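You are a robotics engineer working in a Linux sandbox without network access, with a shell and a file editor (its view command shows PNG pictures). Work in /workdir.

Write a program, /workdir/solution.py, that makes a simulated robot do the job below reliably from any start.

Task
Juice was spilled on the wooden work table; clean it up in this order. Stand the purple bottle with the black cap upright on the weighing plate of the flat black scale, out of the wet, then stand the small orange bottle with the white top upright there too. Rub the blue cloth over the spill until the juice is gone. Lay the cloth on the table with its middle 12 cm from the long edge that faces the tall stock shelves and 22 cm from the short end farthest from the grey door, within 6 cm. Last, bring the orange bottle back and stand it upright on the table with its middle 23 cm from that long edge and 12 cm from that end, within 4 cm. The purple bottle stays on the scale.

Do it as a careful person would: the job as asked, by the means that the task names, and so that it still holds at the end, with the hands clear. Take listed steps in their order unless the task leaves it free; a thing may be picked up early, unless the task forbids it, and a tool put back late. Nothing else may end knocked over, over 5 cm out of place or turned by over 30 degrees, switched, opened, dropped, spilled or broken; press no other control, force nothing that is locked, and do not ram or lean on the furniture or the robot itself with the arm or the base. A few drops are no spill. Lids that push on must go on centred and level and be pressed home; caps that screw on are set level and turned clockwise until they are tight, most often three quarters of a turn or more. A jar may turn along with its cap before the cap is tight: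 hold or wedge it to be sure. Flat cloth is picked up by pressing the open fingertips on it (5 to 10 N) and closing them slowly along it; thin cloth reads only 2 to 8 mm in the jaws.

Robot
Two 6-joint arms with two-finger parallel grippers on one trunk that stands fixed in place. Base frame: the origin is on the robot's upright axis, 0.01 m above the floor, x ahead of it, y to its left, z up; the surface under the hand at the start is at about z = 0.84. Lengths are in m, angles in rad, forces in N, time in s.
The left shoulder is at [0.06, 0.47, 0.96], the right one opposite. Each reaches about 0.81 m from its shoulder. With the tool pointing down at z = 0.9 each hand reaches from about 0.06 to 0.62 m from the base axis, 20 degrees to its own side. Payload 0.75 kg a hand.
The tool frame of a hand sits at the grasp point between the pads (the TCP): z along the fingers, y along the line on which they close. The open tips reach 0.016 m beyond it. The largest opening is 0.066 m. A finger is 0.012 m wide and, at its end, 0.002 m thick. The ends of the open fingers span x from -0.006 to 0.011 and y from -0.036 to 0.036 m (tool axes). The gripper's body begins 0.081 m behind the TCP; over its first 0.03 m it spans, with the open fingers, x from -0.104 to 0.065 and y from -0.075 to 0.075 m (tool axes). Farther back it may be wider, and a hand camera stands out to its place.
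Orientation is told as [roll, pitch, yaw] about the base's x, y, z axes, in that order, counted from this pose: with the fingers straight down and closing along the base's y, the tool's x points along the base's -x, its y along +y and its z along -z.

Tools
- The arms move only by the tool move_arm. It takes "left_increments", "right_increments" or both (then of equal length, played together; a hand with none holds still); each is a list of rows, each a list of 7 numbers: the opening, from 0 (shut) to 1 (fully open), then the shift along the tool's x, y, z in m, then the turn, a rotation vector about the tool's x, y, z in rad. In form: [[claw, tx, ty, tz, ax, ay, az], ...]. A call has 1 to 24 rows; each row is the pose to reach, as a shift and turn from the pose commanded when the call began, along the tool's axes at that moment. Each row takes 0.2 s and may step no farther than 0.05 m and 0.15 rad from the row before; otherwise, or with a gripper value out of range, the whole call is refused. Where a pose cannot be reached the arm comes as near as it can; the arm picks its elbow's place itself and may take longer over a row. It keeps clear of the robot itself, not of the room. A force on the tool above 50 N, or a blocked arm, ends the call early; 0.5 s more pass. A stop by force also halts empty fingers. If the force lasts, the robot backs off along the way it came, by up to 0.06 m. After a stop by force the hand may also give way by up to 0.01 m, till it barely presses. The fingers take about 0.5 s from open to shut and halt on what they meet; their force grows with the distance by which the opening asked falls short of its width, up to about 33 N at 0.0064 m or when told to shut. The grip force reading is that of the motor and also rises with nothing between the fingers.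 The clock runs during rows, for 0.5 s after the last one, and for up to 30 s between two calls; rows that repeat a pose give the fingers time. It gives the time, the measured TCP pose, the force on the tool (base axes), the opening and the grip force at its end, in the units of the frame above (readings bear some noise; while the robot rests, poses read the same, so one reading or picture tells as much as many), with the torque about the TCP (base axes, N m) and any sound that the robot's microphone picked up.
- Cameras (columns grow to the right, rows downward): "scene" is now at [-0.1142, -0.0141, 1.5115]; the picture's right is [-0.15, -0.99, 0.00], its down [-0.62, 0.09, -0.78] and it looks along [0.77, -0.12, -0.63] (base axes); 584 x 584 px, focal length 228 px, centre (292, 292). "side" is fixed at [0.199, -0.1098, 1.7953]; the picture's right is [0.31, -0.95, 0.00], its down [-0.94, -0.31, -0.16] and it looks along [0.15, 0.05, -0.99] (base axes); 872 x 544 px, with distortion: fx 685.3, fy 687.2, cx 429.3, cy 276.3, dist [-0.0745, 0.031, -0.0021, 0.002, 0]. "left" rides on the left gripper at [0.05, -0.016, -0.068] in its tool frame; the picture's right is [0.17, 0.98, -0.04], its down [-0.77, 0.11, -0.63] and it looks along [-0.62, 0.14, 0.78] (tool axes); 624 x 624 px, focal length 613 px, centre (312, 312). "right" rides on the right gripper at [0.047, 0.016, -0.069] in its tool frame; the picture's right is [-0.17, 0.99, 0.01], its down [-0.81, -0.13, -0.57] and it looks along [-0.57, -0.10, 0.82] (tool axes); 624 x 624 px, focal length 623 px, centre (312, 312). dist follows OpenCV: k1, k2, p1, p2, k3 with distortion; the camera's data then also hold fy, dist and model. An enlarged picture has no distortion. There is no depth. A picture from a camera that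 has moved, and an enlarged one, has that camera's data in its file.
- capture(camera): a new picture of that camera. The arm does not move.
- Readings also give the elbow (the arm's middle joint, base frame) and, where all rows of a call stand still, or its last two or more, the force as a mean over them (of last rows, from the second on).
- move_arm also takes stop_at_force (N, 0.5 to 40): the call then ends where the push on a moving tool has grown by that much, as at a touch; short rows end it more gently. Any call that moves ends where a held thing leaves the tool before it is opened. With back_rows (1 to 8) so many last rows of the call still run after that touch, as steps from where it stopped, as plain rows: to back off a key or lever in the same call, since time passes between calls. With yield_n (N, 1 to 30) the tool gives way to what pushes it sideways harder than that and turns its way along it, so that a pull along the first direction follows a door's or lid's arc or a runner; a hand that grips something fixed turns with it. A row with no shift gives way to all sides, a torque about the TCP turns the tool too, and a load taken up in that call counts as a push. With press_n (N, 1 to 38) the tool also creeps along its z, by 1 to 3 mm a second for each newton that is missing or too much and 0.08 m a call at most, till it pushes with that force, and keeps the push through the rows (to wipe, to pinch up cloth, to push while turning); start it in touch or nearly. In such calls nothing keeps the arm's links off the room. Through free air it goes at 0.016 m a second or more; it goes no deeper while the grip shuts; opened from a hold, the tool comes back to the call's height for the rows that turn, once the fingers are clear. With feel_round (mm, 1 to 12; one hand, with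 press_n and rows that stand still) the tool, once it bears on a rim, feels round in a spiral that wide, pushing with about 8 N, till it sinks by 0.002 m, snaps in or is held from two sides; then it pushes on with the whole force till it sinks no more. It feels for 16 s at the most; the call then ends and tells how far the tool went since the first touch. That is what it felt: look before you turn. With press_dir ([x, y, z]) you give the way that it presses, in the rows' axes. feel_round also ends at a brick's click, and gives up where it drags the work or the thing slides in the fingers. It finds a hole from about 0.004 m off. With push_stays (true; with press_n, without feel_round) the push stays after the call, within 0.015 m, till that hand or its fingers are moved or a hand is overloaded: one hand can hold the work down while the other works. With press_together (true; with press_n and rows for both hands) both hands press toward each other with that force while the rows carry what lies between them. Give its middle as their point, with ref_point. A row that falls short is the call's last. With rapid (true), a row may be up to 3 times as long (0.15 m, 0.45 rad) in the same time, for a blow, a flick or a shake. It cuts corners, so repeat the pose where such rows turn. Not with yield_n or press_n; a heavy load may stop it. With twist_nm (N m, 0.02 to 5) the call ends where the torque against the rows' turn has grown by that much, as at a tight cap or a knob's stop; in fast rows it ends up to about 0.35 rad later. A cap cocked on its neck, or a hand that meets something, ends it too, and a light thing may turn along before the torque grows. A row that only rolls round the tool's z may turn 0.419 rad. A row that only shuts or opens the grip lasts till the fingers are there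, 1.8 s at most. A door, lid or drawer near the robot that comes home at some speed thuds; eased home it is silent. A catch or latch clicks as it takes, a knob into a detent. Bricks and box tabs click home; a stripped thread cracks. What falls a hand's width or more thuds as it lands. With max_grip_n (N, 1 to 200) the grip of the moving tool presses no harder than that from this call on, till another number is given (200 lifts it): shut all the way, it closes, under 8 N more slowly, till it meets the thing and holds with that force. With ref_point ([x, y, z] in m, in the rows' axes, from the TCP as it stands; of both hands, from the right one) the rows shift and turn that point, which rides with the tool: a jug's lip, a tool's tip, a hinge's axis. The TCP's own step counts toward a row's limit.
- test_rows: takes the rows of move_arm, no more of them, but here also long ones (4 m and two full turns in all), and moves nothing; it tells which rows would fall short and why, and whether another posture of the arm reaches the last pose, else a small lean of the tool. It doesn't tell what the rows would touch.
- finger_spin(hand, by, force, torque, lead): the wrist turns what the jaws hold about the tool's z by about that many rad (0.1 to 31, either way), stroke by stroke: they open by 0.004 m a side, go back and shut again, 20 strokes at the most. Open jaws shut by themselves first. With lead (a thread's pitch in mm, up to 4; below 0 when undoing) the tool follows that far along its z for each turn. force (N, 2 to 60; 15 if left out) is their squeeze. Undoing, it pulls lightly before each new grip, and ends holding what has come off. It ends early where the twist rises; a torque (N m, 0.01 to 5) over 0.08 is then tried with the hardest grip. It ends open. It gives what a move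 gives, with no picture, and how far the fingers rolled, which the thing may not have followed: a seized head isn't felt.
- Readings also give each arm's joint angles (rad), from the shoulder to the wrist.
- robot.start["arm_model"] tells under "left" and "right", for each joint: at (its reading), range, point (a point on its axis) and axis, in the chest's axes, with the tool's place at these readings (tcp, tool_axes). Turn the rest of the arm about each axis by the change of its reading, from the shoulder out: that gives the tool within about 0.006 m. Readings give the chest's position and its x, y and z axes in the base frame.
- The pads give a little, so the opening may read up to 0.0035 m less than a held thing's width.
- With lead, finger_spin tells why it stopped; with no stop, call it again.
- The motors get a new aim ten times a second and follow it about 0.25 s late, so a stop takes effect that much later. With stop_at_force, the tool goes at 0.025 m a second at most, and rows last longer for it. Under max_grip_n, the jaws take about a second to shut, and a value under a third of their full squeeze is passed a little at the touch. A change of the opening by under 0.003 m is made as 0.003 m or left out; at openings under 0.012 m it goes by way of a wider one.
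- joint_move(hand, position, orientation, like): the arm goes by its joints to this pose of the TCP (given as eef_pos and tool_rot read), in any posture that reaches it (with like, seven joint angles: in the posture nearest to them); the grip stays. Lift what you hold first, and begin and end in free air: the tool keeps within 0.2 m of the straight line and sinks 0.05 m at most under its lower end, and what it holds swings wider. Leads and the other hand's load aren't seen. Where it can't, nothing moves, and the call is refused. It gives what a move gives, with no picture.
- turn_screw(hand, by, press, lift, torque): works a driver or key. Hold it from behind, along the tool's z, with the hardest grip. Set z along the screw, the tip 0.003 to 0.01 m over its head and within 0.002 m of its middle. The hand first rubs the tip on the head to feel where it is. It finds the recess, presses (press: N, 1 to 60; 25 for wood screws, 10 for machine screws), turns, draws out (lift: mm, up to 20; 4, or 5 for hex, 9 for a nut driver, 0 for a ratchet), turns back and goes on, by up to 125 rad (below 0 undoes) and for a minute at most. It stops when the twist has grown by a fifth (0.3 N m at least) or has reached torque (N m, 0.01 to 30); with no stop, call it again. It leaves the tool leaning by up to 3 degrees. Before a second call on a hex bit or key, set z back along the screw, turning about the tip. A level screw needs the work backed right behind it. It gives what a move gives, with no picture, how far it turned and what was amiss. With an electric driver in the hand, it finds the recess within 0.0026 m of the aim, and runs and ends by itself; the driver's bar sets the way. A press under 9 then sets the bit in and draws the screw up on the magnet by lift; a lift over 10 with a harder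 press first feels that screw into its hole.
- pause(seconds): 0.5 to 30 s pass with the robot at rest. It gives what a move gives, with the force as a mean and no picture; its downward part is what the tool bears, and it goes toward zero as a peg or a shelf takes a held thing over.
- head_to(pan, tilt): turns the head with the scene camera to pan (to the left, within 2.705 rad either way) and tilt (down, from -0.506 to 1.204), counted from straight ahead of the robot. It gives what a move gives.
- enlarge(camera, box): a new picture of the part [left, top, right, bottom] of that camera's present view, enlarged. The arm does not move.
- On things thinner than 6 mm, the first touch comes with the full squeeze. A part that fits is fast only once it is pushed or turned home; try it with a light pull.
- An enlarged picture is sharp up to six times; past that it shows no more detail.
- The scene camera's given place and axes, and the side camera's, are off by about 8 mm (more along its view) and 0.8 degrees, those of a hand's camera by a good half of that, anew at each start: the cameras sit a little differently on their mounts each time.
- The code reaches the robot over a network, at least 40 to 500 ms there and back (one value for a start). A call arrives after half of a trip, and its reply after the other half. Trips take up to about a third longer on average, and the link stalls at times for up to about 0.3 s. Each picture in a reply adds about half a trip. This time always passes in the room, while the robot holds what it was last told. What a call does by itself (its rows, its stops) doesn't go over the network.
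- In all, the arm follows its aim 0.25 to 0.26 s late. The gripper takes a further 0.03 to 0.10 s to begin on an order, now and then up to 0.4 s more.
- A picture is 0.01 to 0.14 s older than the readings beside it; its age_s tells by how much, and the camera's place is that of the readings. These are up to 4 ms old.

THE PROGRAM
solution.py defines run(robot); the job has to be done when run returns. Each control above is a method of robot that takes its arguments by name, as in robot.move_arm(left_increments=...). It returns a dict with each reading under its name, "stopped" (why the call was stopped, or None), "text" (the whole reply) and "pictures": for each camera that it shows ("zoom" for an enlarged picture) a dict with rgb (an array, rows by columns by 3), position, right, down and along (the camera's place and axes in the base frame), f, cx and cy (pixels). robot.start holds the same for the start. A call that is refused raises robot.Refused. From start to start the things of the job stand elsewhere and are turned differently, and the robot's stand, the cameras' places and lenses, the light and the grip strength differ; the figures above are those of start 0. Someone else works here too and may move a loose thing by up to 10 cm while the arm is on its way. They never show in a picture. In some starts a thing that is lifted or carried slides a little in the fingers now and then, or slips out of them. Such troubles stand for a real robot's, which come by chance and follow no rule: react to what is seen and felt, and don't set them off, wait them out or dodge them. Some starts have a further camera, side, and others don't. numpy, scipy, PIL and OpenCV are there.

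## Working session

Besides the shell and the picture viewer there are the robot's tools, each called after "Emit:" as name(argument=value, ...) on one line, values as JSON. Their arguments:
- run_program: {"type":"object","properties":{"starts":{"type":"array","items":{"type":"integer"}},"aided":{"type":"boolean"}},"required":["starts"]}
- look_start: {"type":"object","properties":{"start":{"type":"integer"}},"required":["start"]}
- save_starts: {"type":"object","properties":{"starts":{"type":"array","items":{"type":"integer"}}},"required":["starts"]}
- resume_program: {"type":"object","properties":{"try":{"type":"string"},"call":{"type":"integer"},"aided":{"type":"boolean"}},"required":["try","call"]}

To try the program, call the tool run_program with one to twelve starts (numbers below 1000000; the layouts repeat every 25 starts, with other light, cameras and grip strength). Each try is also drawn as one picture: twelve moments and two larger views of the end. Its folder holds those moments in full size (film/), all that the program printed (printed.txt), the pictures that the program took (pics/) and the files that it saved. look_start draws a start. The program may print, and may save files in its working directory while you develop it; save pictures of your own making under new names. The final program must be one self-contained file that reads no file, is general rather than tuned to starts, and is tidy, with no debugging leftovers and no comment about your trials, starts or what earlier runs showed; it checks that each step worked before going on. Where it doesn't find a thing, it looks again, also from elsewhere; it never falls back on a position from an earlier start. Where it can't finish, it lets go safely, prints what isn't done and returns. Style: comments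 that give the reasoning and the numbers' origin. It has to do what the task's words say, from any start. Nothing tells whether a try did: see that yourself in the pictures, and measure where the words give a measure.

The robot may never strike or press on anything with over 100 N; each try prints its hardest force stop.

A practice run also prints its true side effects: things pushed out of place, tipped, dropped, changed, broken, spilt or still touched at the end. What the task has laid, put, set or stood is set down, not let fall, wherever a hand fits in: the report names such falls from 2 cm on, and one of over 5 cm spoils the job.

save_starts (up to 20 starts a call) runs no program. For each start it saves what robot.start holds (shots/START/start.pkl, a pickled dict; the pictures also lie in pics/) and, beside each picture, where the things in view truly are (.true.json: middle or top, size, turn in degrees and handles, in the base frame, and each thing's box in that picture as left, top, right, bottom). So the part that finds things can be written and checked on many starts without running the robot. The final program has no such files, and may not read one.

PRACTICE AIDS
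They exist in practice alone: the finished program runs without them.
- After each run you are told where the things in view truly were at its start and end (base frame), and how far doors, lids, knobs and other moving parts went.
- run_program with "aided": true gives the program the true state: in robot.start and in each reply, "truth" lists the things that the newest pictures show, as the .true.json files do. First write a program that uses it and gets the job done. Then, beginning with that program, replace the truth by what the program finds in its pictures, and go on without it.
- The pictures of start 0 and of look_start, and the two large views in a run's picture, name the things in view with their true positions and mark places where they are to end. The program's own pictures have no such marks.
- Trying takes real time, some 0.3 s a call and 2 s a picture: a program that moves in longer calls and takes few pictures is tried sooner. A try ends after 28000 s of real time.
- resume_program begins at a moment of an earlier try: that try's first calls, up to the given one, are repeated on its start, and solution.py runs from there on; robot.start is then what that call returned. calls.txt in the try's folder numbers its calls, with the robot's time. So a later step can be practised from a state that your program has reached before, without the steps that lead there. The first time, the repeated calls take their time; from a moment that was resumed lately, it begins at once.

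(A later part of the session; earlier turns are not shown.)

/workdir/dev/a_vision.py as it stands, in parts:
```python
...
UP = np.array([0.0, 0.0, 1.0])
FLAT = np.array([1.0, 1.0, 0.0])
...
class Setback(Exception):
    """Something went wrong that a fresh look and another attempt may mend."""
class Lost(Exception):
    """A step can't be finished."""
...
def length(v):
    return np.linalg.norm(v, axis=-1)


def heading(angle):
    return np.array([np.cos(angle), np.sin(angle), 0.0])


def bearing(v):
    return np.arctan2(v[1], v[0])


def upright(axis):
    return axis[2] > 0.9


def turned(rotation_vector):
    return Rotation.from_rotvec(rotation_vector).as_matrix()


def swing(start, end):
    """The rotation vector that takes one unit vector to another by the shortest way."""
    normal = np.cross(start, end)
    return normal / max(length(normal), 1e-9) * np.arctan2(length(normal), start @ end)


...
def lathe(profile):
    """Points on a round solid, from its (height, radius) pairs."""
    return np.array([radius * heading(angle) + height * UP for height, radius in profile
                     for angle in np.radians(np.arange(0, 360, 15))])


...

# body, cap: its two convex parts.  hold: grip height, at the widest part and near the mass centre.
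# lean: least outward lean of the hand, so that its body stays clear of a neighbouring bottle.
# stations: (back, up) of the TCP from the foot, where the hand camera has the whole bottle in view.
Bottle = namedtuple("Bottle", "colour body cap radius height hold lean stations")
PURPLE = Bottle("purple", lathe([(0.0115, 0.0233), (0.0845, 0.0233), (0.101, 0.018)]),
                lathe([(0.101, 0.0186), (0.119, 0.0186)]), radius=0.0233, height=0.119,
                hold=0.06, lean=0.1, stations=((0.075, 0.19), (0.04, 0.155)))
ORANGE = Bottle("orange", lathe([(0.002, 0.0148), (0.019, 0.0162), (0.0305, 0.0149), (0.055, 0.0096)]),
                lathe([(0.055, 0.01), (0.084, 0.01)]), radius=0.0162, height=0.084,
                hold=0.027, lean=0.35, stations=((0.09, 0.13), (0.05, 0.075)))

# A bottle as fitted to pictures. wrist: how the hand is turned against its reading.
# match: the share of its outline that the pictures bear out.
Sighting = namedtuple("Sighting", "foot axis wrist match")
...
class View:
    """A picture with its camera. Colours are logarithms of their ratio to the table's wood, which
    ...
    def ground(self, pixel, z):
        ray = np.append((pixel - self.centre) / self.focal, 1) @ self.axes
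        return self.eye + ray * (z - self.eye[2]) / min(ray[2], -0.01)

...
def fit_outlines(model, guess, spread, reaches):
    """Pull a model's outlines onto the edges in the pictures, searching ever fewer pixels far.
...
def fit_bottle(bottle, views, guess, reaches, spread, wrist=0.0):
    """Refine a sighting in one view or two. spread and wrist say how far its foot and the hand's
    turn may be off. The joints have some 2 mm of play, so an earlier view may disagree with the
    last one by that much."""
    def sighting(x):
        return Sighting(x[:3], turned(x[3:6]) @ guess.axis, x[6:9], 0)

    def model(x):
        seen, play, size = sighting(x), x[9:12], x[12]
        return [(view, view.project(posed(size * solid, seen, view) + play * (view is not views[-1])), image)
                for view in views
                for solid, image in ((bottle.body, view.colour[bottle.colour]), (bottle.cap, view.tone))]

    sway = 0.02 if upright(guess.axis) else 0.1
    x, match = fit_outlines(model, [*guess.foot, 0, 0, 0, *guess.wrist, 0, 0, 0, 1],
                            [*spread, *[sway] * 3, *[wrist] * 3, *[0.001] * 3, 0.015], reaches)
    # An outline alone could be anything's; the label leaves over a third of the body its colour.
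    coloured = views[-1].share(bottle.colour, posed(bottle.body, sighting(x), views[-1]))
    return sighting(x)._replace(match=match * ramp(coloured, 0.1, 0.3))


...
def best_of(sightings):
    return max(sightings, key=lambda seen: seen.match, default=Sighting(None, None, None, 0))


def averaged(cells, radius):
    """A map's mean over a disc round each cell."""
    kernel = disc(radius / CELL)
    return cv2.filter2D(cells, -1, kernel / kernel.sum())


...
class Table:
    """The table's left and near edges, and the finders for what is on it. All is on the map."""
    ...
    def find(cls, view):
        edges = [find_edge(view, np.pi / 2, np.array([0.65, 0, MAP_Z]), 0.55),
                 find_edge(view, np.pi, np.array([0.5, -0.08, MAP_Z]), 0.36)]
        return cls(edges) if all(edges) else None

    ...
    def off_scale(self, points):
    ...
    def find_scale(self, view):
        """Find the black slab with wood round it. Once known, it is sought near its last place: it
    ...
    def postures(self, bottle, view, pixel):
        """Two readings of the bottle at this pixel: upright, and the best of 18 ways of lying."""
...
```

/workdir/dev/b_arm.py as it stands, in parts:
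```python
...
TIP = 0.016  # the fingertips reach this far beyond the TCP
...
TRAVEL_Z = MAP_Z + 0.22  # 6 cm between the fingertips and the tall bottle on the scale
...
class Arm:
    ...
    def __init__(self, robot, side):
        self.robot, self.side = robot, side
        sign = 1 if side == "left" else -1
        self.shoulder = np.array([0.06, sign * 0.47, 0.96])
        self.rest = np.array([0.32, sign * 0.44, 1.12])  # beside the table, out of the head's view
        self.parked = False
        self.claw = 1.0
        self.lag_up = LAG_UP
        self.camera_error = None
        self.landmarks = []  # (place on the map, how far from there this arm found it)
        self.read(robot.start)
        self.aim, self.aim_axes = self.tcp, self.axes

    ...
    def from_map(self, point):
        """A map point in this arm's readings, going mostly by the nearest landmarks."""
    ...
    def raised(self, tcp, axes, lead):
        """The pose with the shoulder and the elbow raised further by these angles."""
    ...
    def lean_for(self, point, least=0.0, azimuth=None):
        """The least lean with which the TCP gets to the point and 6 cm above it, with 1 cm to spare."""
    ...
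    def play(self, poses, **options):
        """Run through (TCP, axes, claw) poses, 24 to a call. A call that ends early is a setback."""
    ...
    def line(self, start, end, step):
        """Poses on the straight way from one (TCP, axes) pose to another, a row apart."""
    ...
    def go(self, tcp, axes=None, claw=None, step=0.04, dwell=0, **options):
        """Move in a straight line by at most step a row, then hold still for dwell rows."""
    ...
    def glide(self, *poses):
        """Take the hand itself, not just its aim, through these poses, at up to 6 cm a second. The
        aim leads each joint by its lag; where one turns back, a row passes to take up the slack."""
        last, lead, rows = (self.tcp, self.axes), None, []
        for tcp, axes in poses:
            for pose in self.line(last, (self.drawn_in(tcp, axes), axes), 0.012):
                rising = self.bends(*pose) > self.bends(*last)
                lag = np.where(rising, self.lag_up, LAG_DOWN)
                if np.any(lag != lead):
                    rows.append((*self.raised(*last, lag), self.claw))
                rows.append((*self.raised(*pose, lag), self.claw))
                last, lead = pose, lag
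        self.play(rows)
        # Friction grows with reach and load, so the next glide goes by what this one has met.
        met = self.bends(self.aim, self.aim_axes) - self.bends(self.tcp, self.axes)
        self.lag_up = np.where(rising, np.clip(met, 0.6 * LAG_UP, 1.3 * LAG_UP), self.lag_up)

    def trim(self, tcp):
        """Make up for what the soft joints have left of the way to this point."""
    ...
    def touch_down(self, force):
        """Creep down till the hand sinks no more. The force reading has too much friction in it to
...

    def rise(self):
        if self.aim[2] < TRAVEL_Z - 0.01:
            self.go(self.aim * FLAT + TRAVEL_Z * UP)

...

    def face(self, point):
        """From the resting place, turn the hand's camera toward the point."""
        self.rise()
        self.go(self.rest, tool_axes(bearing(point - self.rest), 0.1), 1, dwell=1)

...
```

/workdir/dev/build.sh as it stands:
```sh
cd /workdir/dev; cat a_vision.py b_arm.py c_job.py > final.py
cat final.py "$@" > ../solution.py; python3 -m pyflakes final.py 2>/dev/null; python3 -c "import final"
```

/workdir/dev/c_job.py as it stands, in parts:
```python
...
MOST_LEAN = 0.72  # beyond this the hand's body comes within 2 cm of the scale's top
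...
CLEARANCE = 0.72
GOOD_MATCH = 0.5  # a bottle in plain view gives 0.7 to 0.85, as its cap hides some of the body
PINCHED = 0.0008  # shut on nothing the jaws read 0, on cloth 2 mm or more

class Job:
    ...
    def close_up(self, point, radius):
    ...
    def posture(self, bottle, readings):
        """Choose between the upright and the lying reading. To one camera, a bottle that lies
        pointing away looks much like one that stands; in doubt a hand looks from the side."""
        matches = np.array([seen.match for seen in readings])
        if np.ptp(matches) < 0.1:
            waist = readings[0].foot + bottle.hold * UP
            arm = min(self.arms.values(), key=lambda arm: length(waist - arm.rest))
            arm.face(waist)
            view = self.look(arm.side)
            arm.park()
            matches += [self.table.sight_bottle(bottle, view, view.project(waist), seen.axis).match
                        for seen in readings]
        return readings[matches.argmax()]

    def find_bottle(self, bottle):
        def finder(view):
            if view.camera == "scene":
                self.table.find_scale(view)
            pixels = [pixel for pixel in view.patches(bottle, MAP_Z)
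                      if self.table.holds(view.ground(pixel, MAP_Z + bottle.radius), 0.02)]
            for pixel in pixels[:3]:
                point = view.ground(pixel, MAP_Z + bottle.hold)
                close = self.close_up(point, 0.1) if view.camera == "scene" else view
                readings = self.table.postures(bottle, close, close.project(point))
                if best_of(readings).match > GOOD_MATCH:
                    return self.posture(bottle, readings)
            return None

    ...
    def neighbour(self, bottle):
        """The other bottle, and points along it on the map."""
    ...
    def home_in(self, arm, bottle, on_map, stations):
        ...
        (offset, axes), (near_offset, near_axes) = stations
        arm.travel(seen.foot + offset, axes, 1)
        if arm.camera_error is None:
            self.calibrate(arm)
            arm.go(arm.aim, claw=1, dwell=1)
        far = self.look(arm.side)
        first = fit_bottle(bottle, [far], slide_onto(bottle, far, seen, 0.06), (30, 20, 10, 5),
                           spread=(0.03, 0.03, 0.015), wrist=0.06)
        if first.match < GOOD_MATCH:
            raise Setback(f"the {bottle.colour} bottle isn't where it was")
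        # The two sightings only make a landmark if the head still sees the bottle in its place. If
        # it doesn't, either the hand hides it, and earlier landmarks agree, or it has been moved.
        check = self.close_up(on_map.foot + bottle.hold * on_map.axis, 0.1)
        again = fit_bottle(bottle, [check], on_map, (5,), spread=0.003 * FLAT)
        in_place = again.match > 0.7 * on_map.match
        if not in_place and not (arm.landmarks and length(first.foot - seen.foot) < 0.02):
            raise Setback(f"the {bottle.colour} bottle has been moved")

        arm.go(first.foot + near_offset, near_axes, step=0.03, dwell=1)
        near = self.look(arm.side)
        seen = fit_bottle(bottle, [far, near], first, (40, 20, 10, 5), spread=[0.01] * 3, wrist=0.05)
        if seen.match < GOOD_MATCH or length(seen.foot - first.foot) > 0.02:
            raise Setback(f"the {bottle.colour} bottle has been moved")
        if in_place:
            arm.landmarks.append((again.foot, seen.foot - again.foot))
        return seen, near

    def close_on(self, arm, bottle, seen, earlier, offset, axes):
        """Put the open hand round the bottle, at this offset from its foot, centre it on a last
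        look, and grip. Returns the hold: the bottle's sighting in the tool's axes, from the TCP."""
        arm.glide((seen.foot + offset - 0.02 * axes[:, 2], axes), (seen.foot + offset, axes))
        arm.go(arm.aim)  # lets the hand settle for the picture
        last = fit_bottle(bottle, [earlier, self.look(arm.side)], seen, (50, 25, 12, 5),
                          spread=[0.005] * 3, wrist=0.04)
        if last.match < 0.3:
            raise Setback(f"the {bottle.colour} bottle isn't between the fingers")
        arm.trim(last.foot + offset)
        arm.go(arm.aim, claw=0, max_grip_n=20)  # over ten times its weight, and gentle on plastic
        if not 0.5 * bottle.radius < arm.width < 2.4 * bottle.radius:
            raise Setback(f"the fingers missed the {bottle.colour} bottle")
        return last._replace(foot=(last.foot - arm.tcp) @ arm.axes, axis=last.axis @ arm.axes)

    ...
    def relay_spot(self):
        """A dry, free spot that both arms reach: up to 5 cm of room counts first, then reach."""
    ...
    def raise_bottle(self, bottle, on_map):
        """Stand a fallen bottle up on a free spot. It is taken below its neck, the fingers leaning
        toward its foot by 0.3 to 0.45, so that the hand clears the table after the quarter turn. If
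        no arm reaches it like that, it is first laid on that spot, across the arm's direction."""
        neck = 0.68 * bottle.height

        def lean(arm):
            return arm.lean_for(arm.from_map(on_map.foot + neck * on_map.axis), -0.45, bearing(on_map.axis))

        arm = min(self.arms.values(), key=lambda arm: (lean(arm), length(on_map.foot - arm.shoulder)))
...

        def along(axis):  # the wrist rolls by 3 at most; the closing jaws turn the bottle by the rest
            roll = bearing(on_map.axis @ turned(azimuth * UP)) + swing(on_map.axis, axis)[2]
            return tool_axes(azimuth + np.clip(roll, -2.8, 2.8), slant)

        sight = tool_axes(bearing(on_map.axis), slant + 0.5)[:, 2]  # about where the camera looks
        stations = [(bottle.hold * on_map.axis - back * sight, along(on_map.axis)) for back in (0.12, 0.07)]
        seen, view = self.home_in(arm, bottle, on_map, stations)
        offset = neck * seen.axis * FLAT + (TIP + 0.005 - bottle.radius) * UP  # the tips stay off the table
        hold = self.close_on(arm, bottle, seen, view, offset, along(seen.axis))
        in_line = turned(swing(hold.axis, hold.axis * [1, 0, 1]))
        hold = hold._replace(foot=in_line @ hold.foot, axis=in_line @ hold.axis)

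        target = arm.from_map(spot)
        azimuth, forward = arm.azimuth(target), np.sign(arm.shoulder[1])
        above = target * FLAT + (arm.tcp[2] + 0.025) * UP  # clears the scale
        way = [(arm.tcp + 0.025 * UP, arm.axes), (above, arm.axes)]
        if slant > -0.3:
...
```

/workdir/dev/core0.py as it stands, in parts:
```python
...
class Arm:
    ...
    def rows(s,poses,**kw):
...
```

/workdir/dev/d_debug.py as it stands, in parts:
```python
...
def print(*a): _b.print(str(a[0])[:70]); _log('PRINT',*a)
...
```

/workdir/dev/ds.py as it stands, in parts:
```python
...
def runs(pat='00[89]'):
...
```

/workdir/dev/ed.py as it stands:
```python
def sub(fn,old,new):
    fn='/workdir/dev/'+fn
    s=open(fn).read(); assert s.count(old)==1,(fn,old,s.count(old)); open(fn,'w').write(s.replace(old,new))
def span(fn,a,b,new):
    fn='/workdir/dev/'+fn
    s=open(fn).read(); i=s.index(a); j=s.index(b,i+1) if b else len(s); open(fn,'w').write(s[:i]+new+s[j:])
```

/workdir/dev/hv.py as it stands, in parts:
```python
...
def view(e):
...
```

```bash
cd /workdir/dev && python3 - <<'E'
from ed import *
span('a_vision.py','''# body, cap: its two''','''# A bottle as fitted''','''# body, cap: its two convex parts.  hold: grip height, at the widest part and near the mass centre.
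# neck: the highest straight part, by which it is taken if it has fallen over.
# lean: least outward lean of the hand, so that its body stays clear of a neighbouring bottle.
# stations: (back, up) of the TCP from the foot, where the hand camera has the whole bottle in view.
Bottle = namedtuple("Bottle", "colour body cap radius height hold neck lean stations")
PURPLE = Bottle("purple", lathe([(0.0115, 0.0233), (0.0845, 0.0233), (0.101, 0.018)]),
                lathe([(0.101, 0.0186), (0.119, 0.0186)]), radius=0.0233, height=0.119,
                hold=0.06, neck=0.077, lean=0.1, stations=((0.075, 0.19), (0.04, 0.155)))
ORANGE = Bottle("orange", lathe([(0.002, 0.0148), (0.019, 0.0162), (0.0305, 0.0149), (0.055, 0.0096)]),
                lathe([(0.055, 0.01), (0.084, 0.01)]), radius=0.0162, height=0.084,
                hold=0.027, neck=0.064, lean=0.35, stations=((0.09, 0.13), (0.05, 0.075)))

''')
sub('a_vision.py','''def averaged(''','''def doubtful(seen):
    """A bottle in plain view matches by 0.6 to 0.85; one that lies may show little but its label."""
    return seen.match < (0.4 if upright(seen.axis) else 0.15)


def averaged(''')
sub('b_arm.py','''        self.landmarks = []  # (place on the map, how far from there this arm found it)
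''','''        self.landmarks = []  # (place on the map, how far from there this arm found it)
        self.unproven = np.full((2, 3), np.inf)  # the last such pair that the head couldn't bear out
''')
span('b_arm.py','''    def rise(self):''','''    def face(''','''    def aloft(self, tcp, axes):
        """This pose at travel height, where the wrist can't keep the fingers leaning inward."""
        inward = axes[:, 2] @ heading(self.azimuth(tcp)) < 0
        return tcp * FLAT + max(tcp[2], TRAVEL_Z) * UP, turned(inward * swing(axes[:, 2], -UP)) @ axes

    def rise(self):
        if self.aim[2] < TRAVEL_Z - 0.01:
            self.go(*self.aloft(self.aim, self.aim_axes))

    def travel(self, tcp, axes, claw):
        """Come to a pose from above, and from the shoulder's side, where the arm has the reach."""
        back = 0.5 * max(TRAVEL_Z - tcp[2], 0) * heading(self.azimuth(tcp))
        self.rise()
        self.go(*self.aloft(tcp - back, axes), claw)
        self.go(tcp, axes, dwell=1)

''')
span('c_job.py','''        if first.match < GOOD_MATCH:''','''        arm.go(first.foot + near_offset''','''        if doubtful(first):
            raise Setback(f"the {bottle.colour} bottle isn't where it was")
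        # The two sightings only make a landmark if the head still sees the bottle in its place, or
        # if they come out the same twice. Otherwise, either the hand hides the bottle, and earlier
        # landmarks agree, or it has been moved.
        check = self.close_up(on_map.foot + bottle.hold * on_map.axis, 0.1)
        again = fit_bottle(bottle, [check], on_map, (5,), spread=0.003 * FLAT)
        pair = np.array([on_map.foot, first.foot - on_map.foot])
        in_place = again.match > 0.7 * on_map.match or length(pair - arm.unproven).max() < 0.01
        if not in_place and not (arm.landmarks and length(first.foot - seen.foot) < 0.02):
            arm.unproven = pair
            raise Setback(f"the {bottle.colour} bottle may have been moved")

''')
sub('c_job.py','''        if seen.match < GOOD_MATCH or length(''','''        if doubtful(seen) or length(''')
sub('c_job.py','''        if last.match < 0.3:''','''        if doubtful(last):''')
sub('c_job.py','''GOOD_MATCH = 0.5  # a bottle in plain view gives 0.7 to 0.85, as its cap hides some of the body
''','')
sub('c_job.py','''                if best_of(readings).match > GOOD_MATCH:''','''                if best_of(readings).match > 0.5:  # a puddle of the same colour stays under this''')
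span('c_job.py','''        """Stand a fallen bottle up''','''        def along(axis)''','''        """Stand a fallen bottle up on a free spot. It is taken by its neck, the fingers leaning
        toward its foot by 0.3 to 0.45, so that the hand clears the table after the quarter turn. If
        no arm reaches it like that, it is first laid on that spot, across the arm's direction."""
        neck = on_map.foot + bottle.neck * on_map.axis

        def lean(arm):
            return arm.lean_for(arm.from_map(neck), -0.45, bearing(on_map.axis))

        arm = min(self.arms.values(), key=lambda arm: (lean(arm), length(neck - arm.shoulder)))
        slant, spot, azimuth = lean(arm), self.relay_spot(), arm.azimuth(on_map.foot)
        if slant > MOST_LEAN or 0 < self.table.off_scale(neck) < 0.035:
            raise Lost(f"the {bottle.colour} bottle lies where the fingers can't get round it")

''')
sub('c_job.py','''        offset = neck * seen.axis * FLAT + (TIP + 0.005 - bottle.radius) * UP  # the tips stay off the table
''','''        offset = bottle.neck * seen.axis * FLAT + (TIP + 0.003 - bottle.radius) * UP  # tips off the table
''')
E
sh build.sh d_debug.py d_tip.py
```

```text
(no output)
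```

Emit:
run_program(starts=[100,102,107,109], aided=true)

```text
start 100: the program ran to its end; ended at 179 s after 149 calls; force stops 0; side effects: talc tipped; picture: runs/029_start100/film.png
truly, at the start (base frame, m): talc bottle middle [0.333, -0.033, 0.898], turned 146.0 degrees; table scale pan top [0.441, -0.231, 0.858], turned -176.0 degrees; guest shampoo bottle middle [0.49, 0.207, 0.877], turned -144.0 degrees; blue cleaning cloth middle [0.574, 0.022, 0.841], its own corners [[0.646, 0.103, 0.841], [0.499, 0.093, 0.841], [0.505, -0.054, 0.841], [0.652, -0.044, 0.841]], 100% lying open; work table top [1.224, 0.285, 0.84], turned -174.0 degrees; talc cap middle [0.333, -0.033, 0.95], turned 146.0 degrees; table scale tare button middle [0.379, -0.131, 0.859], slid to -0.0 (shut 0.0, open 0.002); table scale middle [0.44, -0.213, 0.849], turned -176.0 degrees; guest shampoo flip top middle [0.489, 0.208, 0.919], turned to -0.0 degrees (shut 0.0, open 150.0)
truly, at the end (base frame, m): talc bottle middle [0.416, 0.025, 0.863], turned -38.0 degrees; table scale pan top [0.441, -0.231, 0.858], turned -176.0 degrees; guest shampoo bottle middle [0.49, 0.207, 0.877], turned -144.0 degrees; blue cleaning cloth middle [0.574, 0.022, 0.841], its own corners [[0.646, 0.103, 0.841], [0.499, 0.093, 0.841], [0.505, -0.054, 0.841], [0.652, -0.044, 0.841]], 100% lying open; work table top [1.224, 0.285, 0.84], turned -174.0 degrees; guest shampoo flip top middle [0.489, 0.208, 0.919], turned to -0.0 degrees (shut 0.0, open 150.0); table scale middle [0.44, -0.213, 0.849], turned -176.0 degrees; table scale tare button middle [0.379, -0.131, 0.859], slid to -0.0 (shut 0.0, open 0.002)
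truly, parts that move: table scale tare button slides from 0 (shut) to 2 (open) mm: -0 at the start, -0 to -0 on the way, -0 at the end; guest shampoo flip top turns from 0 (shut) to 150 (open) degrees: -0 at the start, -0 to -0 on the way, -0 at the end; plasters drawer slides from 0 (shut) to 272 (open) mm: 0 at the start, 0 to 0 on the way, 0 at the end
tipped
Trying again: the hand is held up on its way
Trying again: the hand is held up on its way
Trying again: the hand is held up on its way
Trying again: the hand is held up on its way
Trying again: the hand is held up on its way
Trying again: the hand is held up on its way
Trying again: the hand is held up on its way
Trying again: the hand is held up on its way
Traceback (most recent call last):
  File "solution.py", line 1345, in

start 102: the program ran to its end; ended at 119 s after 95 calls; force stops 0; side effects: talc tipped; picture: runs/029_start102/film.png
truly, at the start (base frame, m): talc bottle middle [0.436, -0.09, 0.907], turned 90.0 degrees; table scale pan top [0.459, -0.276, 0.867], turned 175.0 degrees; guest shampoo bottle middle [0.5, 0.088, 0.886], turned 79.0 degrees; blue cleaning cloth middle [0.594, -0.035, 0.85], its own corners [[0.673, 0.038, 0.85], [0.526, 0.042, 0.85], [0.518, -0.105, 0.85], [0.665, -0.109, 0.85]], 100% lying open; work table top [1.267, 0.164, 0.849], turned -180.0 degrees; talc cap middle [0.436, -0.09, 0.959], turned 90.0 degrees; guest shampoo flip top middle [0.501, 0.088, 0.928], turned to -0.0 degrees (shut 0.0, open 150.0); table scale tare button middle [0.412, -0.167, 0.868], slid to -0.0 (shut 0.0, open 0.002); table scale middle [0.46, -0.258, 0.858], turned 175.0 degrees
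truly, at the end (base frame, m): talc bottle middle [0.524, -0.093, 0.873], turned 82.0 degrees; table scale pan top [0.459, -0.276, 0.867], turned 175.0 degrees; guest shampoo bottle middle [0.5, 0.088, 0.886], turned 79.0 degrees; blue cleaning cloth middle [0.597, -0.035, 0.85], its own corners [[0.673, 0.041, 0.85], [0.526, 0.039, 0.851], [0.524, -0.108, 0.85], [0.671, -0.106, 0.851]], 100% lying open; work table top [1.267, 0.164, 0.849], turned -180.0 degrees; table scale middle [0.46, -0.258, 0.858], turned 175.0 degrees; table scale tare button middle [0.412, -0.167, 0.868], slid to -0.0 (shut 0.0, open 0.002); guest shampoo flip top middle [0.501, 0.088, 0.928], turned to -0.0 degrees (shut 0.0, open 150.0)
truly, parts that move: guest shampoo flip top turns from 0 (shut) to 150 (open) degrees: -0 at the start, -0 to -0 on the way, -0 at the end; table scale tare button slides from 0 (shut) to 2 (open) mm: -0 at the start, -0 to -0 on the way, -0 at the end; plasters drawer slides from 0 (shut) to 272 (open) mm: 0 at the start, 0 to 0 on the way, 0 at the end; water softener tap turns from 0 (shut) to 90 (open) degrees: 0 at the start, 0 to 0 on the way, 0 at the end
tipped
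Trying again: the purple bottle isn't where it was
Trying again: the purple bottle isn't where it was
Trying again: the purple bottle isn't where it was
Trying again: the purple bottle isn't where it was
Trying again: the purple bottle may have been moved
Trying again: the purple bottle isn't where it was
Trying again: the purple bottle isn't where it was
Trying again: the purple bottle isn't where it was
Traceback (most recent call last):
  File "solution.py", line 1345, in

start 107: the program ran to its end; ended at 316 s after 217 calls; force stops 1, the hardest at 56 N; side effects: table shampoo tipped; talc tipped; table shampoo on the floor; picture: runs/029_start107/film.png
truly, at the start (base frame, m): talc bottle middle [0.433, -0.058, 0.903], turned 110.0 degrees; table scale pan top [0.392, -0.273, 0.863], turned -176.0 degrees; guest shampoo bottle middle [0.301, 0.191, 0.882], turned 171.0 degrees; blue cleaning cloth middle [0.544, -0.024, 0.846], its own corners [[0.622, 0.05, 0.846], [0.475, 0.053, 0.846], [0.468, -0.094, 0.846], [0.615, -0.097, 0.846]], 100% lying open; work table top [1.215, 0.179, 0.845], turned -180.0 degrees; talc cap middle [0.433, -0.058, 0.955], turned 110.0 degrees; table scale tare button middle [0.33, -0.172, 0.864], slid to -0.0 (shut 0.0, open 0.002); guest shampoo flip top middle [0.302, 0.192, 0.924], turned to -0.0 degrees (shut 0.0, open 150.0); table scale middle [0.391, -0.255, 0.854], turned -176.0 degrees; water softener tap middle [0.748, -0.193, 1.08], turned to 0.0 degrees (shut 0.0, open 90.0)
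truly, at the end (base frame, m): talc bottle middle [0.563, -0.309, 0.868], turned -93.0 degrees; table scale pan top [0.394, -0.287, 0.863], turned -176.0 degrees; guest shampoo bottle middle [0.27, -0.212, 0.01], turned 36.0 degrees; blue cleaning cloth middle [0.575, -0.015, 0.846], its own corners [[0.659, 0.052, 0.846], [0.513, 0.066, 0.847], [0.495, -0.078, 0.846], [0.64, -0.094, 0.846]], 100% lying open; work table top [1.215, 0.179, 0.845], turned -180.0 degrees; table scale middle [0.393, -0.269, 0.854], turned -176.0 degrees; table scale tare button middle [0.332, -0.187, 0.864], slid to -0.0 (shut 0.0, open 0.002); talc cap middle [0.615, -0.312, 0.868], turned -93.0 degrees
truly, parts that move: table scale tare button slides from 0 (shut) to 2 (open) mm: -0 at the start, -0 to -0 on the way, -0 at the end; guest shampoo flip top turns from 0 (shut) to 150 (open) degrees: -0 at the start, -0 to -0 on the way, -0 at the end; water softener tap turns from 0 (shut) to 90 (open) degrees: 0 at the start, 0 to 0 on the way, 0 at the end; plasters drawer slides from 0 (shut) to 272 (open) mm: 0 at the start, 0 to 0 on the way, 0 at the end
tipped
tipped
Trying again: stopped in row 3 (right hand): the force on the tool pas
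Traceback (most recent call last):
  File "solution.py", line 1345, in

start 109: the program ran to its end; ended at 376 s after 220 calls; force stops 0; side effects: table shampoo tipped; picture: runs/029_start109/film.png
truly, at the start (base frame, m): talc bottle middle [0.443, -0.096, 0.913], turned -120.0 degrees; table scale pan top [0.43, -0.288, 0.873], turned 171.0 degrees; guest shampoo bottle middle [0.569, 0.11, 0.892], turned 51.0 degrees; blue cleaning cloth middle [0.612, -0.081, 0.856], its own corners [[0.698, -0.016, 0.856], [0.552, 0.003, 0.856], [0.528, -0.142, 0.856], [0.675, -0.162, 0.856]], 100% lying open; work table top [1.302, 0.044, 0.855], turned 174.0 degrees; talc cap middle [0.443, -0.096, 0.965], turned -120.0 degrees; table scale tare button middle [0.392, -0.176, 0.874], slid to -0.0 (shut 0.0, open 0.002); table scale middle [0.433, -0.27, 0.864], turned 171.0 degrees; guest shampoo flip top middle [0.569, 0.109, 0.934], turned to -0.0 degrees (shut 0.0, open 150.0)
truly, at the end (base frame, m): talc bottle middle [0.451, -0.313, 0.931], turned -161.0 degrees; table scale pan top [0.43, -0.288, 0.873], turned 171.0 degrees; guest shampoo bottle middle [0.438, 0.018, 0.87], turned -5.0 degrees; blue cleaning cloth middle [0.612, -0.081, 0.856], its own corners [[0.698, -0.016, 0.856], [0.552, 0.003, 0.856], [0.528, -0.142, 0.856], [0.675, -0.162, 0.856]], 100% lying open; work table top [1.302, 0.044, 0.855], turned 174.0 degrees; talc cap middle [0.451, -0.313, 0.983], turned -161.0 degrees; table scale middle [0.433, -0.27, 0.864], turned 171.0 degrees; table scale tare button middle [0.392, -0.176, 0.874], slid to -0.0 (shut 0.0, open 0.002)
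truly, parts that move: table scale tare button slides from 0 (shut) to 2 (open) mm: -0 at the start, -0 to -0 on the way, -0 at the end; guest shampoo flip top turns from 0 (shut) to 150 (open) degrees: -0 at the start, -0 to -0 on the way, 0 at the end; water softener tap turns from 0 (shut) to 90 (open) degrees: 0 at the start, 0 to 0 on the way, 0 at the end
tipped
tipped
Trying again: row 1 steps farther than a row can; nothing moved
Trying again: the orange bottle has been moved
Trying again: the orange bottle isn't where it was
Trying again: the orange bottle isn't between the fingers
Trying again: the orange bottle isn't between the fingers
Trying again: the orange bottle has been moved
Trying again: the orange bottle has been moved
Trying again: the orange bottle has been moved
Traceback (most recent call last):
  File "solution.py", line 1345, in
```

```bash
cd /workdir/runs; cat > ../dev/lg.sh <<'E'
grep -v '\.pic' /workdir/runs/$1_start$2/out.txt | sed -e 's/ C\[[^]]*\]\/[0-9.]*//' -e 's/meas\[.*plate\[[^]]*\]//' -e 's/  */ /g' | cut -c1-${3:-150}
E
sh ../dev/lg.sh 029 100 | grep -A17 "PRINT tipped" | tail -14; echo;  sh ../dev/lg.sh 028 100 | grep -A17 "PRINT tipped pur" | tail -8; echo; sh ../dev/lg.sh 029 102 | grep -A11 "PRINT tipped" | tail -7; echo;  sh ../dev/lg.sh 029 109 | grep -A300 "PRINT tipped or" | grep -E "fit_bottle l|PRINT|close_on" | head -14; echo; sh ../dev/lg.sh 029 107 | grep -B14 "STOP"; cd ../dev; python3 - <<'E'
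import ds,numpy as np,pickle
from PIL import Image
ims=[]
for name,L in ds.runs('029'):
        E=[e for e in L if e['cam']!='scene' and 'raise_bottle' in e['tag'] and not e['tag'].startswith('calib')]
        E={'109':E[-2:],'107':E[-2:],'100':E[:3],'102':E[:1]}[name[-3:]]
        for e in E: ims.append(np.array(Image.fromarray(e['pic']['rgb']).resize((300,300)))); print(name,e['t'],e['tag'])
ims+= [ims[0]*0]*(-len(ims)%4)
Image.fromarray(np.vstack([np.hstack(ims[i:i+4]) for i in range(0,len(ims),4)])).save('o.png')
m,_=pickle.load(open('/workdir/runs/028_start100/mv.pkl','rb')); print(m['left']['range'])
E
```

```text
 32.1 find_bottle purple foot[ 0.374 -0.022 0.873] axis[ 0.63 0.78 -0.03] wrist[0. 0. 0.] m=0.64 P[0.416 0.025 0.833]/90 O[0.490 0.207 0.840]/0
 32.1 relay_spot [0.352 0.144 0.85 ] [0.19 0.07]
 36.7 .mv l travel<home_in<raise_bottle 10 [0.385 0.054 1.06 ] f 23 w 0.0659 P[0.416 0.025 0.833]/90 O[0.490 0.207 0.840]/0 
 38.1 .mv l travel<home_in<raise_bottle 4 [0.407 0.023 0.982] f 29 w 0.0659 P[0.416 0.025 0.833]/90 O[0.490 0.207 0.840]/0 
 39.6 .mv l calibrate<home_in<raise_bottle 3 [0.407 0.023 0.982] f 15 w 0.026 P[0.416 0.025 0.833]/90 O[0.490 0.207 0.840]/0 
 41.4 .mv l calibrate<home_in<raise_bottle 3 [0.409 0.022 0.98 ] f 17 w 0.05 P[0.416 0.025 0.833]/90 O[0.490 0.207 0.840]/0 
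 41.4 calibrate [ 0.005 -0.002 0.003]
 43.0 .mv l home_in<raise_bottle<stand 2 [0.408 0.023 0.982] f 33 w 0.0659 P[0.416 0.025 0.833]/90 O[0.490 0.207 0.840]/0 
 43.0 fit_bottle left foot[ 0.378 -0.027 0.837] axis[0.65 0.74 0.17] wrist[ 0.01 0.1 -0. ] m=0.58
 43.0 fit_bottle scene foot[ 0.374 -0.021 0.873] axis[ 0.63 0.78 -0.03] wrist[0. 0. 0.] m=0.62
 45.0 .mv l home_in<raise_bottle<stand 4 [0.415 0.018 0.902] f 8 w 0.0659 P[0.416 0.025 0.833]/90 O[0.490 0.207 0.840]/0 
 45.0 fit_bottle left foot[ 0.379 -0.014 0.834] axis[0.66 0.71 0.23] wrist[-0.03 0.03 -0. ] m=0.49
 47.8 .mv l glide<close_on<raise_bottle 9 [0.433 0.044 0.85 ] f 27 w 0.0622 P[0.416 0.025 0.833]/90 O[0.490 0.207 0.840]/0 
 48.7 .mv l close_on<raise_bottle<stand 1 [0.433 0.044 0.85 ] f 27 w 0.0622 P[0.416 0.025 0.833]/90 O[0.490 0.207 0.840]/0 

 41.1 calibrate None
 42.7 .mv l home_in<raise_bottle<stand 2 [0.374 0.049 0.976] f 3 w 0.0659 P[0.374 0.052 0.831]/90 O[0.490 0.207 0.840]/0 
 42.7 fit_bottle left foot[ 0.345 -0.015 0.852] axis[0.47 0.88 0.05] wrist[-0.02 0.1 0. ] m=0.72
 42.7 fit_bottle scene foot[0.345 0.002 0.873] axis[ 0.54 0.82 -0.18] wrist[0. 0. 0.] m=0.59
 44.8 .mv l home_in<raise_bottle<stand 4 [0.378 0.035 0.91 ] f 7 w 0.0659 P[0.374 0.052 0.831]/90 O[0.490 0.207 0.840]/0 
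 44.8 fit_bottle left foot[ 0.346 -0.01 0.863] axis[ 0.46 0.89 -0.02] wrist[-0.03 0.03 -0.02] m=0.69
 47.7 .mv l glide<close_on<raise_bottle 9 [0.382 0.066 0.857] f 6 w 0.0659 P[0.374 0.052 0.831]/90 O[0.490 0.207 0.840]/0 
 48.6 .mv l close_on<raise_bottle<stand 1 [0.382 0.066 0.855] f 7 w 0.0659 P[0.374 0.052 0.831]/90 O[0.490 0.207 0.840]/0 

 36.4 .mv r travel<home_in<move_bottle 8 [ 0.41 -0.145 1.063] f 20 w 0.0659 P[0.524 -0.093 0.849]/89 O[0.500 0.088 0.849]/0 
 37.6 .mv r travel<home_in<move_bottle 2 [ 0.422 -0.133 1.034] f 9 w 0.0659 P[0.524 -0.093 0.849]/89 O[0.500 0.088 0.849]/0 
 39.1 .mv r calibrate<home_in<move_bottle 3 [ 0.422 -0.133 1.032] f 17 w 0.026 P[0.524 -0.093 0.849]/89 O[0.500 0.088 0.849]/0 
 41.0 .mv r calibrate<home_in<move_bottle 3 [ 0.422 -0.133 1.032] f 13 w 0.05 P[0.524 -0.093 0.849]/89 O[0.500 0.088 0.849]/0 
 41.0 calibrate [ 0. -0.004 0.002]
 42.7 .mv r home_in<move_bottle<stand 2 [ 0.423 -0.133 1.032] f 21 w 0.0659 P[0.524 -0.093 0.849]/89 O[0.500 0.088 0.849]/0 
 42.7 fit_bottle right foot[ 0.493 -0.093 0.846] axis[ 0.03 -0.01 1. ] wrist[-0.02 0.04 0. ] m=0.26

 180.9 PRINT tipped orange 1.7172792370982197
 196.1 fit_bottle left foot[ 0.438 -0.016 0.859] axis[0.01 0.99 0.13] wrist[ 0. 0.03 -0.01] m=0.21
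 199.6 fit_bottle left foot[ 0.438 -0.01 0.849] axis[-0.01 0.96 0.29] wrist[-0.01 0.01 -0.02] m=0.24
 203.4 .mv l glide<close_on<raise_bottle 10 [0.443 0.052 0.869] f 27 w 0.0659 P[0.451 -0.313 0.873]/0 O[0.448 0.019 0.844]/97 
 204.6 .mv l close_on<raise_bottle<stand 1 [0.443 0.052 0.869] f 28 w 0.0659 P[0.451 -0.313 0.873]/0 O[0.448 0.019 0.844]/97 
 204.6 fit_bottle left foot[ 0.437 -0.012 0.85 ] axis[-0.01 0.95 0.31] wrist[-0.01 0.04 -0.04] m=0.16
 206.7 .mv l trim<close_on<raise_bottle 1 [0.446 0.047 0.869] f 34 w 0.0659 P[0.451 -0.313 0.873]/0 O[0.448 0.019 0.844]/97 
 210.2 .mv l close_on<raise_bottle<stand 1 [0.439 0.038 0.869] f 26 w 0.022 P[0.451 -0.313 0.873]/0 O[0.439 0.016 0.843]/97 
 210.2 PRINT Trying again: row 1 steps farther than a row can; nothing moved
 232.6 fit_bottle left foot[0.438 0.007 0.832] axis[0.08 0.99 0.12] wrist[ 0.02 0.05 -0.01] m=0.17
 236.0 fit_bottle left foot[ 0.433 -0.008 0.849] axis[0.09 0.97 0.24] wrist[-0.01 0.1 -0.06] m=0.18
 236.0 PRINT Trying again: the orange bottle has been moved
 253.4 fit_bottle left foot[0.437 0.041 0.819] axis[-0.12 0.99 -0.11] wrist[-0. -0.01 -0.01] m=0.15
 253.4 PRINT Trying again: the orange bottle isn't where it was

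 174.2 .mv r travel<run 4 [ 0.309 -0.347 1.071] f 7 w 0.0179 P[0.424 -0.303 0.863]/0 O[0.391 -0.280 0.863]/0 
 176.0 .mv r travel<run 5 [ 0.365 -0.319 0.944] f 7 w 0.0129 P[0.424 -0.303 0.863]/0 O[0.391 -0.280 0.863]/0 
 178.5 .mv r run 8 [ 0.41 -0.25 0.94] f 15 w 0.013 P[0.465 -0.260 0.863]/1 O[0.415 -0.218 0.851]/97 
 180.2 .mv r run 2 [ 0.412 -0.248 0.974] f 8 w 0.066 P[0.464 -0.260 0.863]/0 O[0.422 -0.223 0.856]/97 
 180.2 PRINT tipped orange 0.9890281645950321
 181.5 .mv r rise<let_go<free_hands 2 [ 0.414 -0.246 1.049] f 7 w 0.066 P[0.464 -0.260 0.863]/0 O[0.422 -0.223 0.856]/97 
 183.5 .mv r park<free_hands<search 6 [ 0.324 -0.437 1.114] f 13 w 0.066 P[0.464 -0.260 0.863]/0 O[0.422 -0.223 0.856]/97 
 184.6 postures upright 0.48 lying 0.76
 184.6 find_bottle orange foot[ 0.406 -0.244 0.884] axis[0.43 0.9 0.07] wrist[0. 0. 0.] m=0.76 P[0.464 -0.260 0.863]/0 O[0.422 -0.223 0.856]/97
 184.6 relay_spot [ 0.344 -0.018 0.85 ] [0.352 0.075]
 189.7 .mv r travel<home_in<raise_bottle 9 [ 0.382 -0.262 1.065] f 15 w 0.066 P[0.464 -0.260 0.863]/0 O[0.422 -0.223 0.856]/97 
 191.6 .mv r travel<home_in<raise_bottle 5 [ 0.412 -0.241 0.998] f 22 w 0.066 P[0.464 -0.260 0.863]/0 O[0.422 -0.223 0.856]/97 
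 191.6 fit_bottle right foot[ 0.405 -0.258 0.872] axis[0.53 0.83 0.17] wrist[ 0.03 0.04 -0.02] m=0.75
 191.6 fit_bottle scene foot[ 0.406 -0.243 0.884] axis[0.41 0.9 0.1 ] wrist[0. 0. 0.] m=0.75
 194.1 .mv r home_in<raise_bottle<stand 3 [ 0.417 -0.239 0.979] f 8 w 0.066 P[0.517 -0.262 0.841]/43 O[0.428 -0.226 0.853]/97 STOP stopped in row 3 (r
029_start100 43.0 home_in<raise_bottle<stand
029_start100 45.0 home_in<raise_bottle<stand
029_start100 48.7 close_on<raise_bottle<stand
029_start102 83.5 home_in<raise_bottle<stand
029_start107 213.9 close_on<raise_bottle<stand
029_start107 228.8 check_hold<raise_bottle<stand
029_start109 364.0 home_in<raise_bottle<stand
029_start109 367.6 home_in<raise_bottle<stand
[[-3.05433, 3.05433], [-1.81514, 1.22173], [0.0, 0.0], [0.03491, 3.10669], [-3.05433, 3.05433], [-1.8326, 2.19911], [-3.05433, 3.05433]]
```

View /workdir/dev/o.png

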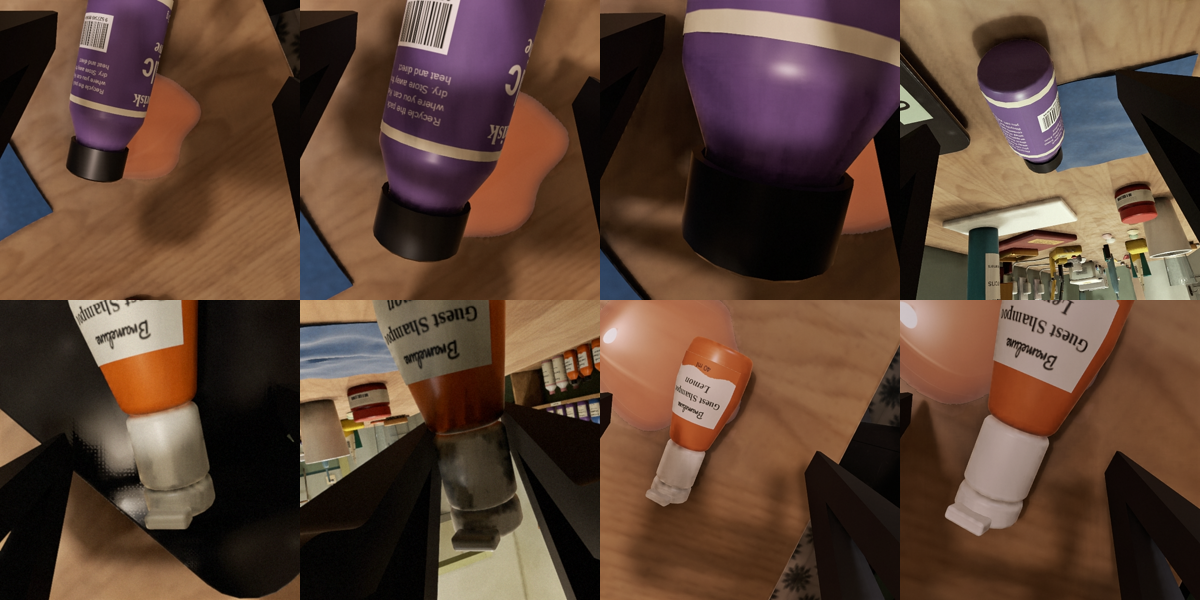

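```bash
cd /workdir/dev && sh lg.sh 029 102 | grep -E "postures|sight_b|find_bottle pur" | sed -n 4,10p; python3 - <<'E'
from ed import *
sub('a_vision.py','''    sway = 0.02 if upright(guess.axis) else 0.1
    x, match = fit_outlines(model, [*guess.foot, 0, 0, 0, *guess.wrist, 0, 0, 0, 1],
                            [*spread, *[sway] * 3, *[wrist] * 3, *[0.001] * 3, 0.015], reaches)
''','''    x, match = fit_outlines(model, [*guess.foot, 0, 0, 0, *guess.wrist, 0, 0, 0, 1],
                            [*spread, 0.02, 0.02, 0.15, *[wrist] * 3, *[0.001] * 3, 0.015], reaches)
''')
sub('b_arm.py','''                    rows.append((*self.raised(*last, lag), self.claw))
                rows.append((*self.raised(*pose, lag), self.claw))
                last, lead = pose, lag
        self.play(rows)
''','''                    rows.append(self.raised(*last, lag))
                rows.append(self.raised(*pose, lag))
                last, lead = pose, lag
        rows[:1] = self.line((self.aim, self.aim_axes), rows[0], 0.04)
        self.play([(*pose, self.claw) for pose in rows])
''')
sub('c_job.py','''        arm.trim(last.foot + offset)
''','''        arm.trim(last.foot + offset)
        if not upright(seen.axis):  # the tips have to get well under its axis
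            arm.touch_down(4)
''')
sub('c_job.py','''(TIP + 0.003 - bottle.radius) * UP  # tips off the table''','''(TIP + 0.012 - bottle.radius) * UP  # tips off the table''')
sub('c_job.py','''        if slant > MOST_LEAN or 0 < self.table.off_scale(neck) < 0.035:
            raise Lost(f"the {bottle.colour} bottle lies where the fingers can't get round it")
''','''        cramped = length((self.neighbour(bottle)[1] - neck) * FLAT).min() < 0.1  # the hand's body is that wide
        if slant > MOST_LEAN or cramped or 0 < self.table.off_scale(neck) < 0.035:
            raise Lost(f"the {bottle.colour} bottle lies where the hand can't get at it")
''')
E
sh build.sh d_debug.py d_tip.py
cat > t_post.py <<'E'
import sys,ds,numpy as np,final as F
# postures on logged close-ups, against the truth
for run in sys.argv[1:]:
  for name,L in ds.runs(run):
    wood=None; table=None; out=[]; lastc=None
    for e in L:
        if e['cam']!='scene': continue
        if not (e['tag'].startswith(('overview','close_up<finder'))): continue
        if e['tag'].startswith('overview'):
            if table is None or table.scale is None:
                v=F.View('scene',e['pic'],wood); wood=v.wood; table=F.Table.find(v); table and table.find_scale(v)
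            continue
        if table is None or table.scale is None: continue
        v=F.View('scene',e['pic'],wood); p=v.ground(v.centre,0.88)
        n,b=min((('talc bottle',F.PURPLE),('guest shampoo bottle',F.ORANGE)),key=lambda nb:F.length(np.array(e['truth'][nb[0]]['centre'])-p))
        t=e['truth'][n]
        if lastc is not None and F.length(np.array(t['centre'])-lastc)<0.003: continue
        lastc=np.array(t['centre'])
        u,l=table.postures(b,v,v.centre); out.append(f"{n[0]}{'L' if t['tilt']>30 else 'U'} {u.match:.2f}/{l.match:.2f}")
    print(name,' | '.join(out),flush=True)
E
python3 t_post.py 029 028
```

```text
 18.2 postures upright 0.79 lying 0.54
 18.2 find_bottle purple foot[ 0.433 -0.085 0.85 ] axis[-0.01 -0. 1. ] wrist[0. 0. 0.] m=0.79 P[0.436 -0.090 0.849]/0 O[0.500 0.088 0.849]/0
 32.5 postures upright 0.68 lying 0.53
 32.5 find_bottle purple foot[ 0.477 -0.082 0.85 ] axis[ 0.04 -0.01 1. ] wrist[0. 0. 0.] m=0.68 P[0.524 -0.093 0.849]/89 O[0.500 0.088 0.849]/0
 47.5 postures upright 0.68 lying 0.53
 47.5 find_bottle purple foot[ 0.477 -0.082 0.85 ] axis[ 0.04 -0.01 1. ] wrist[0. 0. 0.] m=0.68 P[0.524 -0.093 0.849]/89 O[0.500 0.088 0.849]/0
 57.4 postures upright 0.67 lying 0.54
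029_start100 tU 0.00/0.00 | tL 0.16/0.64
029_start102 tU 0.00/0.00 | gU 0.00/0.00
029_start107 tU 0.00/0.00 | tU 0.00/0.31 | gU 0.00/0.00 | gU 0.00/0.00 | gL 0.00/0.00 | gL 0.00/0.00 | gU 0.43/0.42 | tL 0.00/0.00
029_start109 tU 0.00/0.00 | tU 0.00/0.41 | gU 0.00/0.00 | gU 0.01/0.43 | gL 0.18/0.58 | gL 0.16/0.63
028_start100 tU 0.00/0.00 | tL 0.16/0.45 | tU 0.47/0.47 | gU 0.00/0.00 | gU 0.73/0.57 | gL 0.76/0.76 | gL 0.76/0.75 | gL 0.22/0.68 | gU 0.79/0.72 | gU 0.00/0.00
028_start102 tU 0.00/0.00 | gU 0.00/0.00 | tL 0.16/0.65
028_start105 gU 0.00/0.00 | tL 0.17/0.48 | tU 0.00/0.00 | gU 0.00/0.00 | gU 0.00/0.00 | gU 0.00/0.00 | gU 0.00/0.00
028_start107 tU 0.00/0.00 | tU 0.00/0.34 | gU 0.00/0.00 | gU 0.00/0.00 | gL 0.00/0.00
028_start109 tU 0.00/0.00 | tU 0.00/0.40 | gU 0.00/0.00 | gU 0.00/0.45 | gL 0.18/0.56
028_start113 tU 0.00/0.00 | tL 0.00/0.00 | tL 0.17/0.62 | tU 0.00/0.00 | gU 0.00/0.00 | gU 0.74/0.55 | gL 0.00/0.22 | gL 0.24/0.65 | gU 0.00/0.09 | gU 0.00/0.00
```

```bash
cd /workdir/dev && python3 - <<'E'
from ed import *
sub('c_job.py','''        if np.ptp(matches) < 0.1:
''','''        if np.ptp(matches) < (0.1 if matches.max() > 0.72 else 0.25):  # a poor match needs a clearer lead
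''')
E
sed -i 's/v\.centre/v.size\/2/g' t_post.py; sh build.sh d_debug.py d_tip.py; python3 t_post.py 029 028
```

```text
029_start100 gU 0.75/0.73 | tU 0.82/0.50 | tL 0.15/0.64
029_start102 gU 0.80/0.68 | tU 0.79/0.52 | tL 0.68/0.49
029_start107 gU 0.71/0.52 | tU 0.84/0.60 | tU 0.84/0.62 | tU 0.79/0.47 | gU 0.73/0.53 | gU 0.81/0.50 | gL 0.48/0.74 | gL 0.30/0.78 | gU 0.75/0.54 | tL 0.00/0.00
029_start109 gU 0.80/0.60 | tU 0.85/0.42 | tU 0.79/0.55 | tU 0.75/0.52 | gU 0.81/0.59 | gU 0.77/0.73 | gL 0.18/0.55 | gL 0.16/0.63
028_start100 gU 0.75/0.73 | tU 0.82/0.50 | tL 0.23/0.62 | tU 0.83/0.67 | tU 0.77/0.60 | gU 0.76/0.74 | gU 0.73/0.57 | gL 0.76/0.74 | gL 0.74/0.75 | gL 0.22/0.67 | gU 0.79/0.73 | gU 0.74/0.62
028_start102 gU 0.80/0.68 | tU 0.79/0.53 | tL 0.50/0.73 | tL 0.14/0.65
028_start105 gU 0.81/0.78 | tU 0.84/0.59 | tL 0.16/0.64 | tL 0.16/0.70 | tU 0.79/0.46 | tU 0.79/0.56 | gU 0.82/0.80 | gU 0.77/0.59 | gU 0.77/0.53 | gU 0.73/0.73
028_start107 gU 0.70/0.51 | tU 0.84/0.58 | tU 0.84/0.62 | tU 0.80/0.51 | gU 0.73/0.51 | gU 0.81/0.52 | gL 0.49/0.54
028_start109 gU 0.80/0.60 | tU 0.85/0.42 | tU 0.79/0.58 | tU 0.76/0.52 | gU 0.81/0.58 | gU 0.76/0.68 | gL 0.18/0.56
028_start113 gU 0.78/0.72 | tU 0.74/0.31 | tL 0.40/0.56 | tL 0.15/0.60 | tU 0.83/0.50 | tU 0.82/0.55 | gU 0.77/0.72 | gU 0.74/0.59 | gL 0.31/0.75 | gL 0.23/0.65 | gU 0.82/0.76 | gU 0.78/0.74
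```

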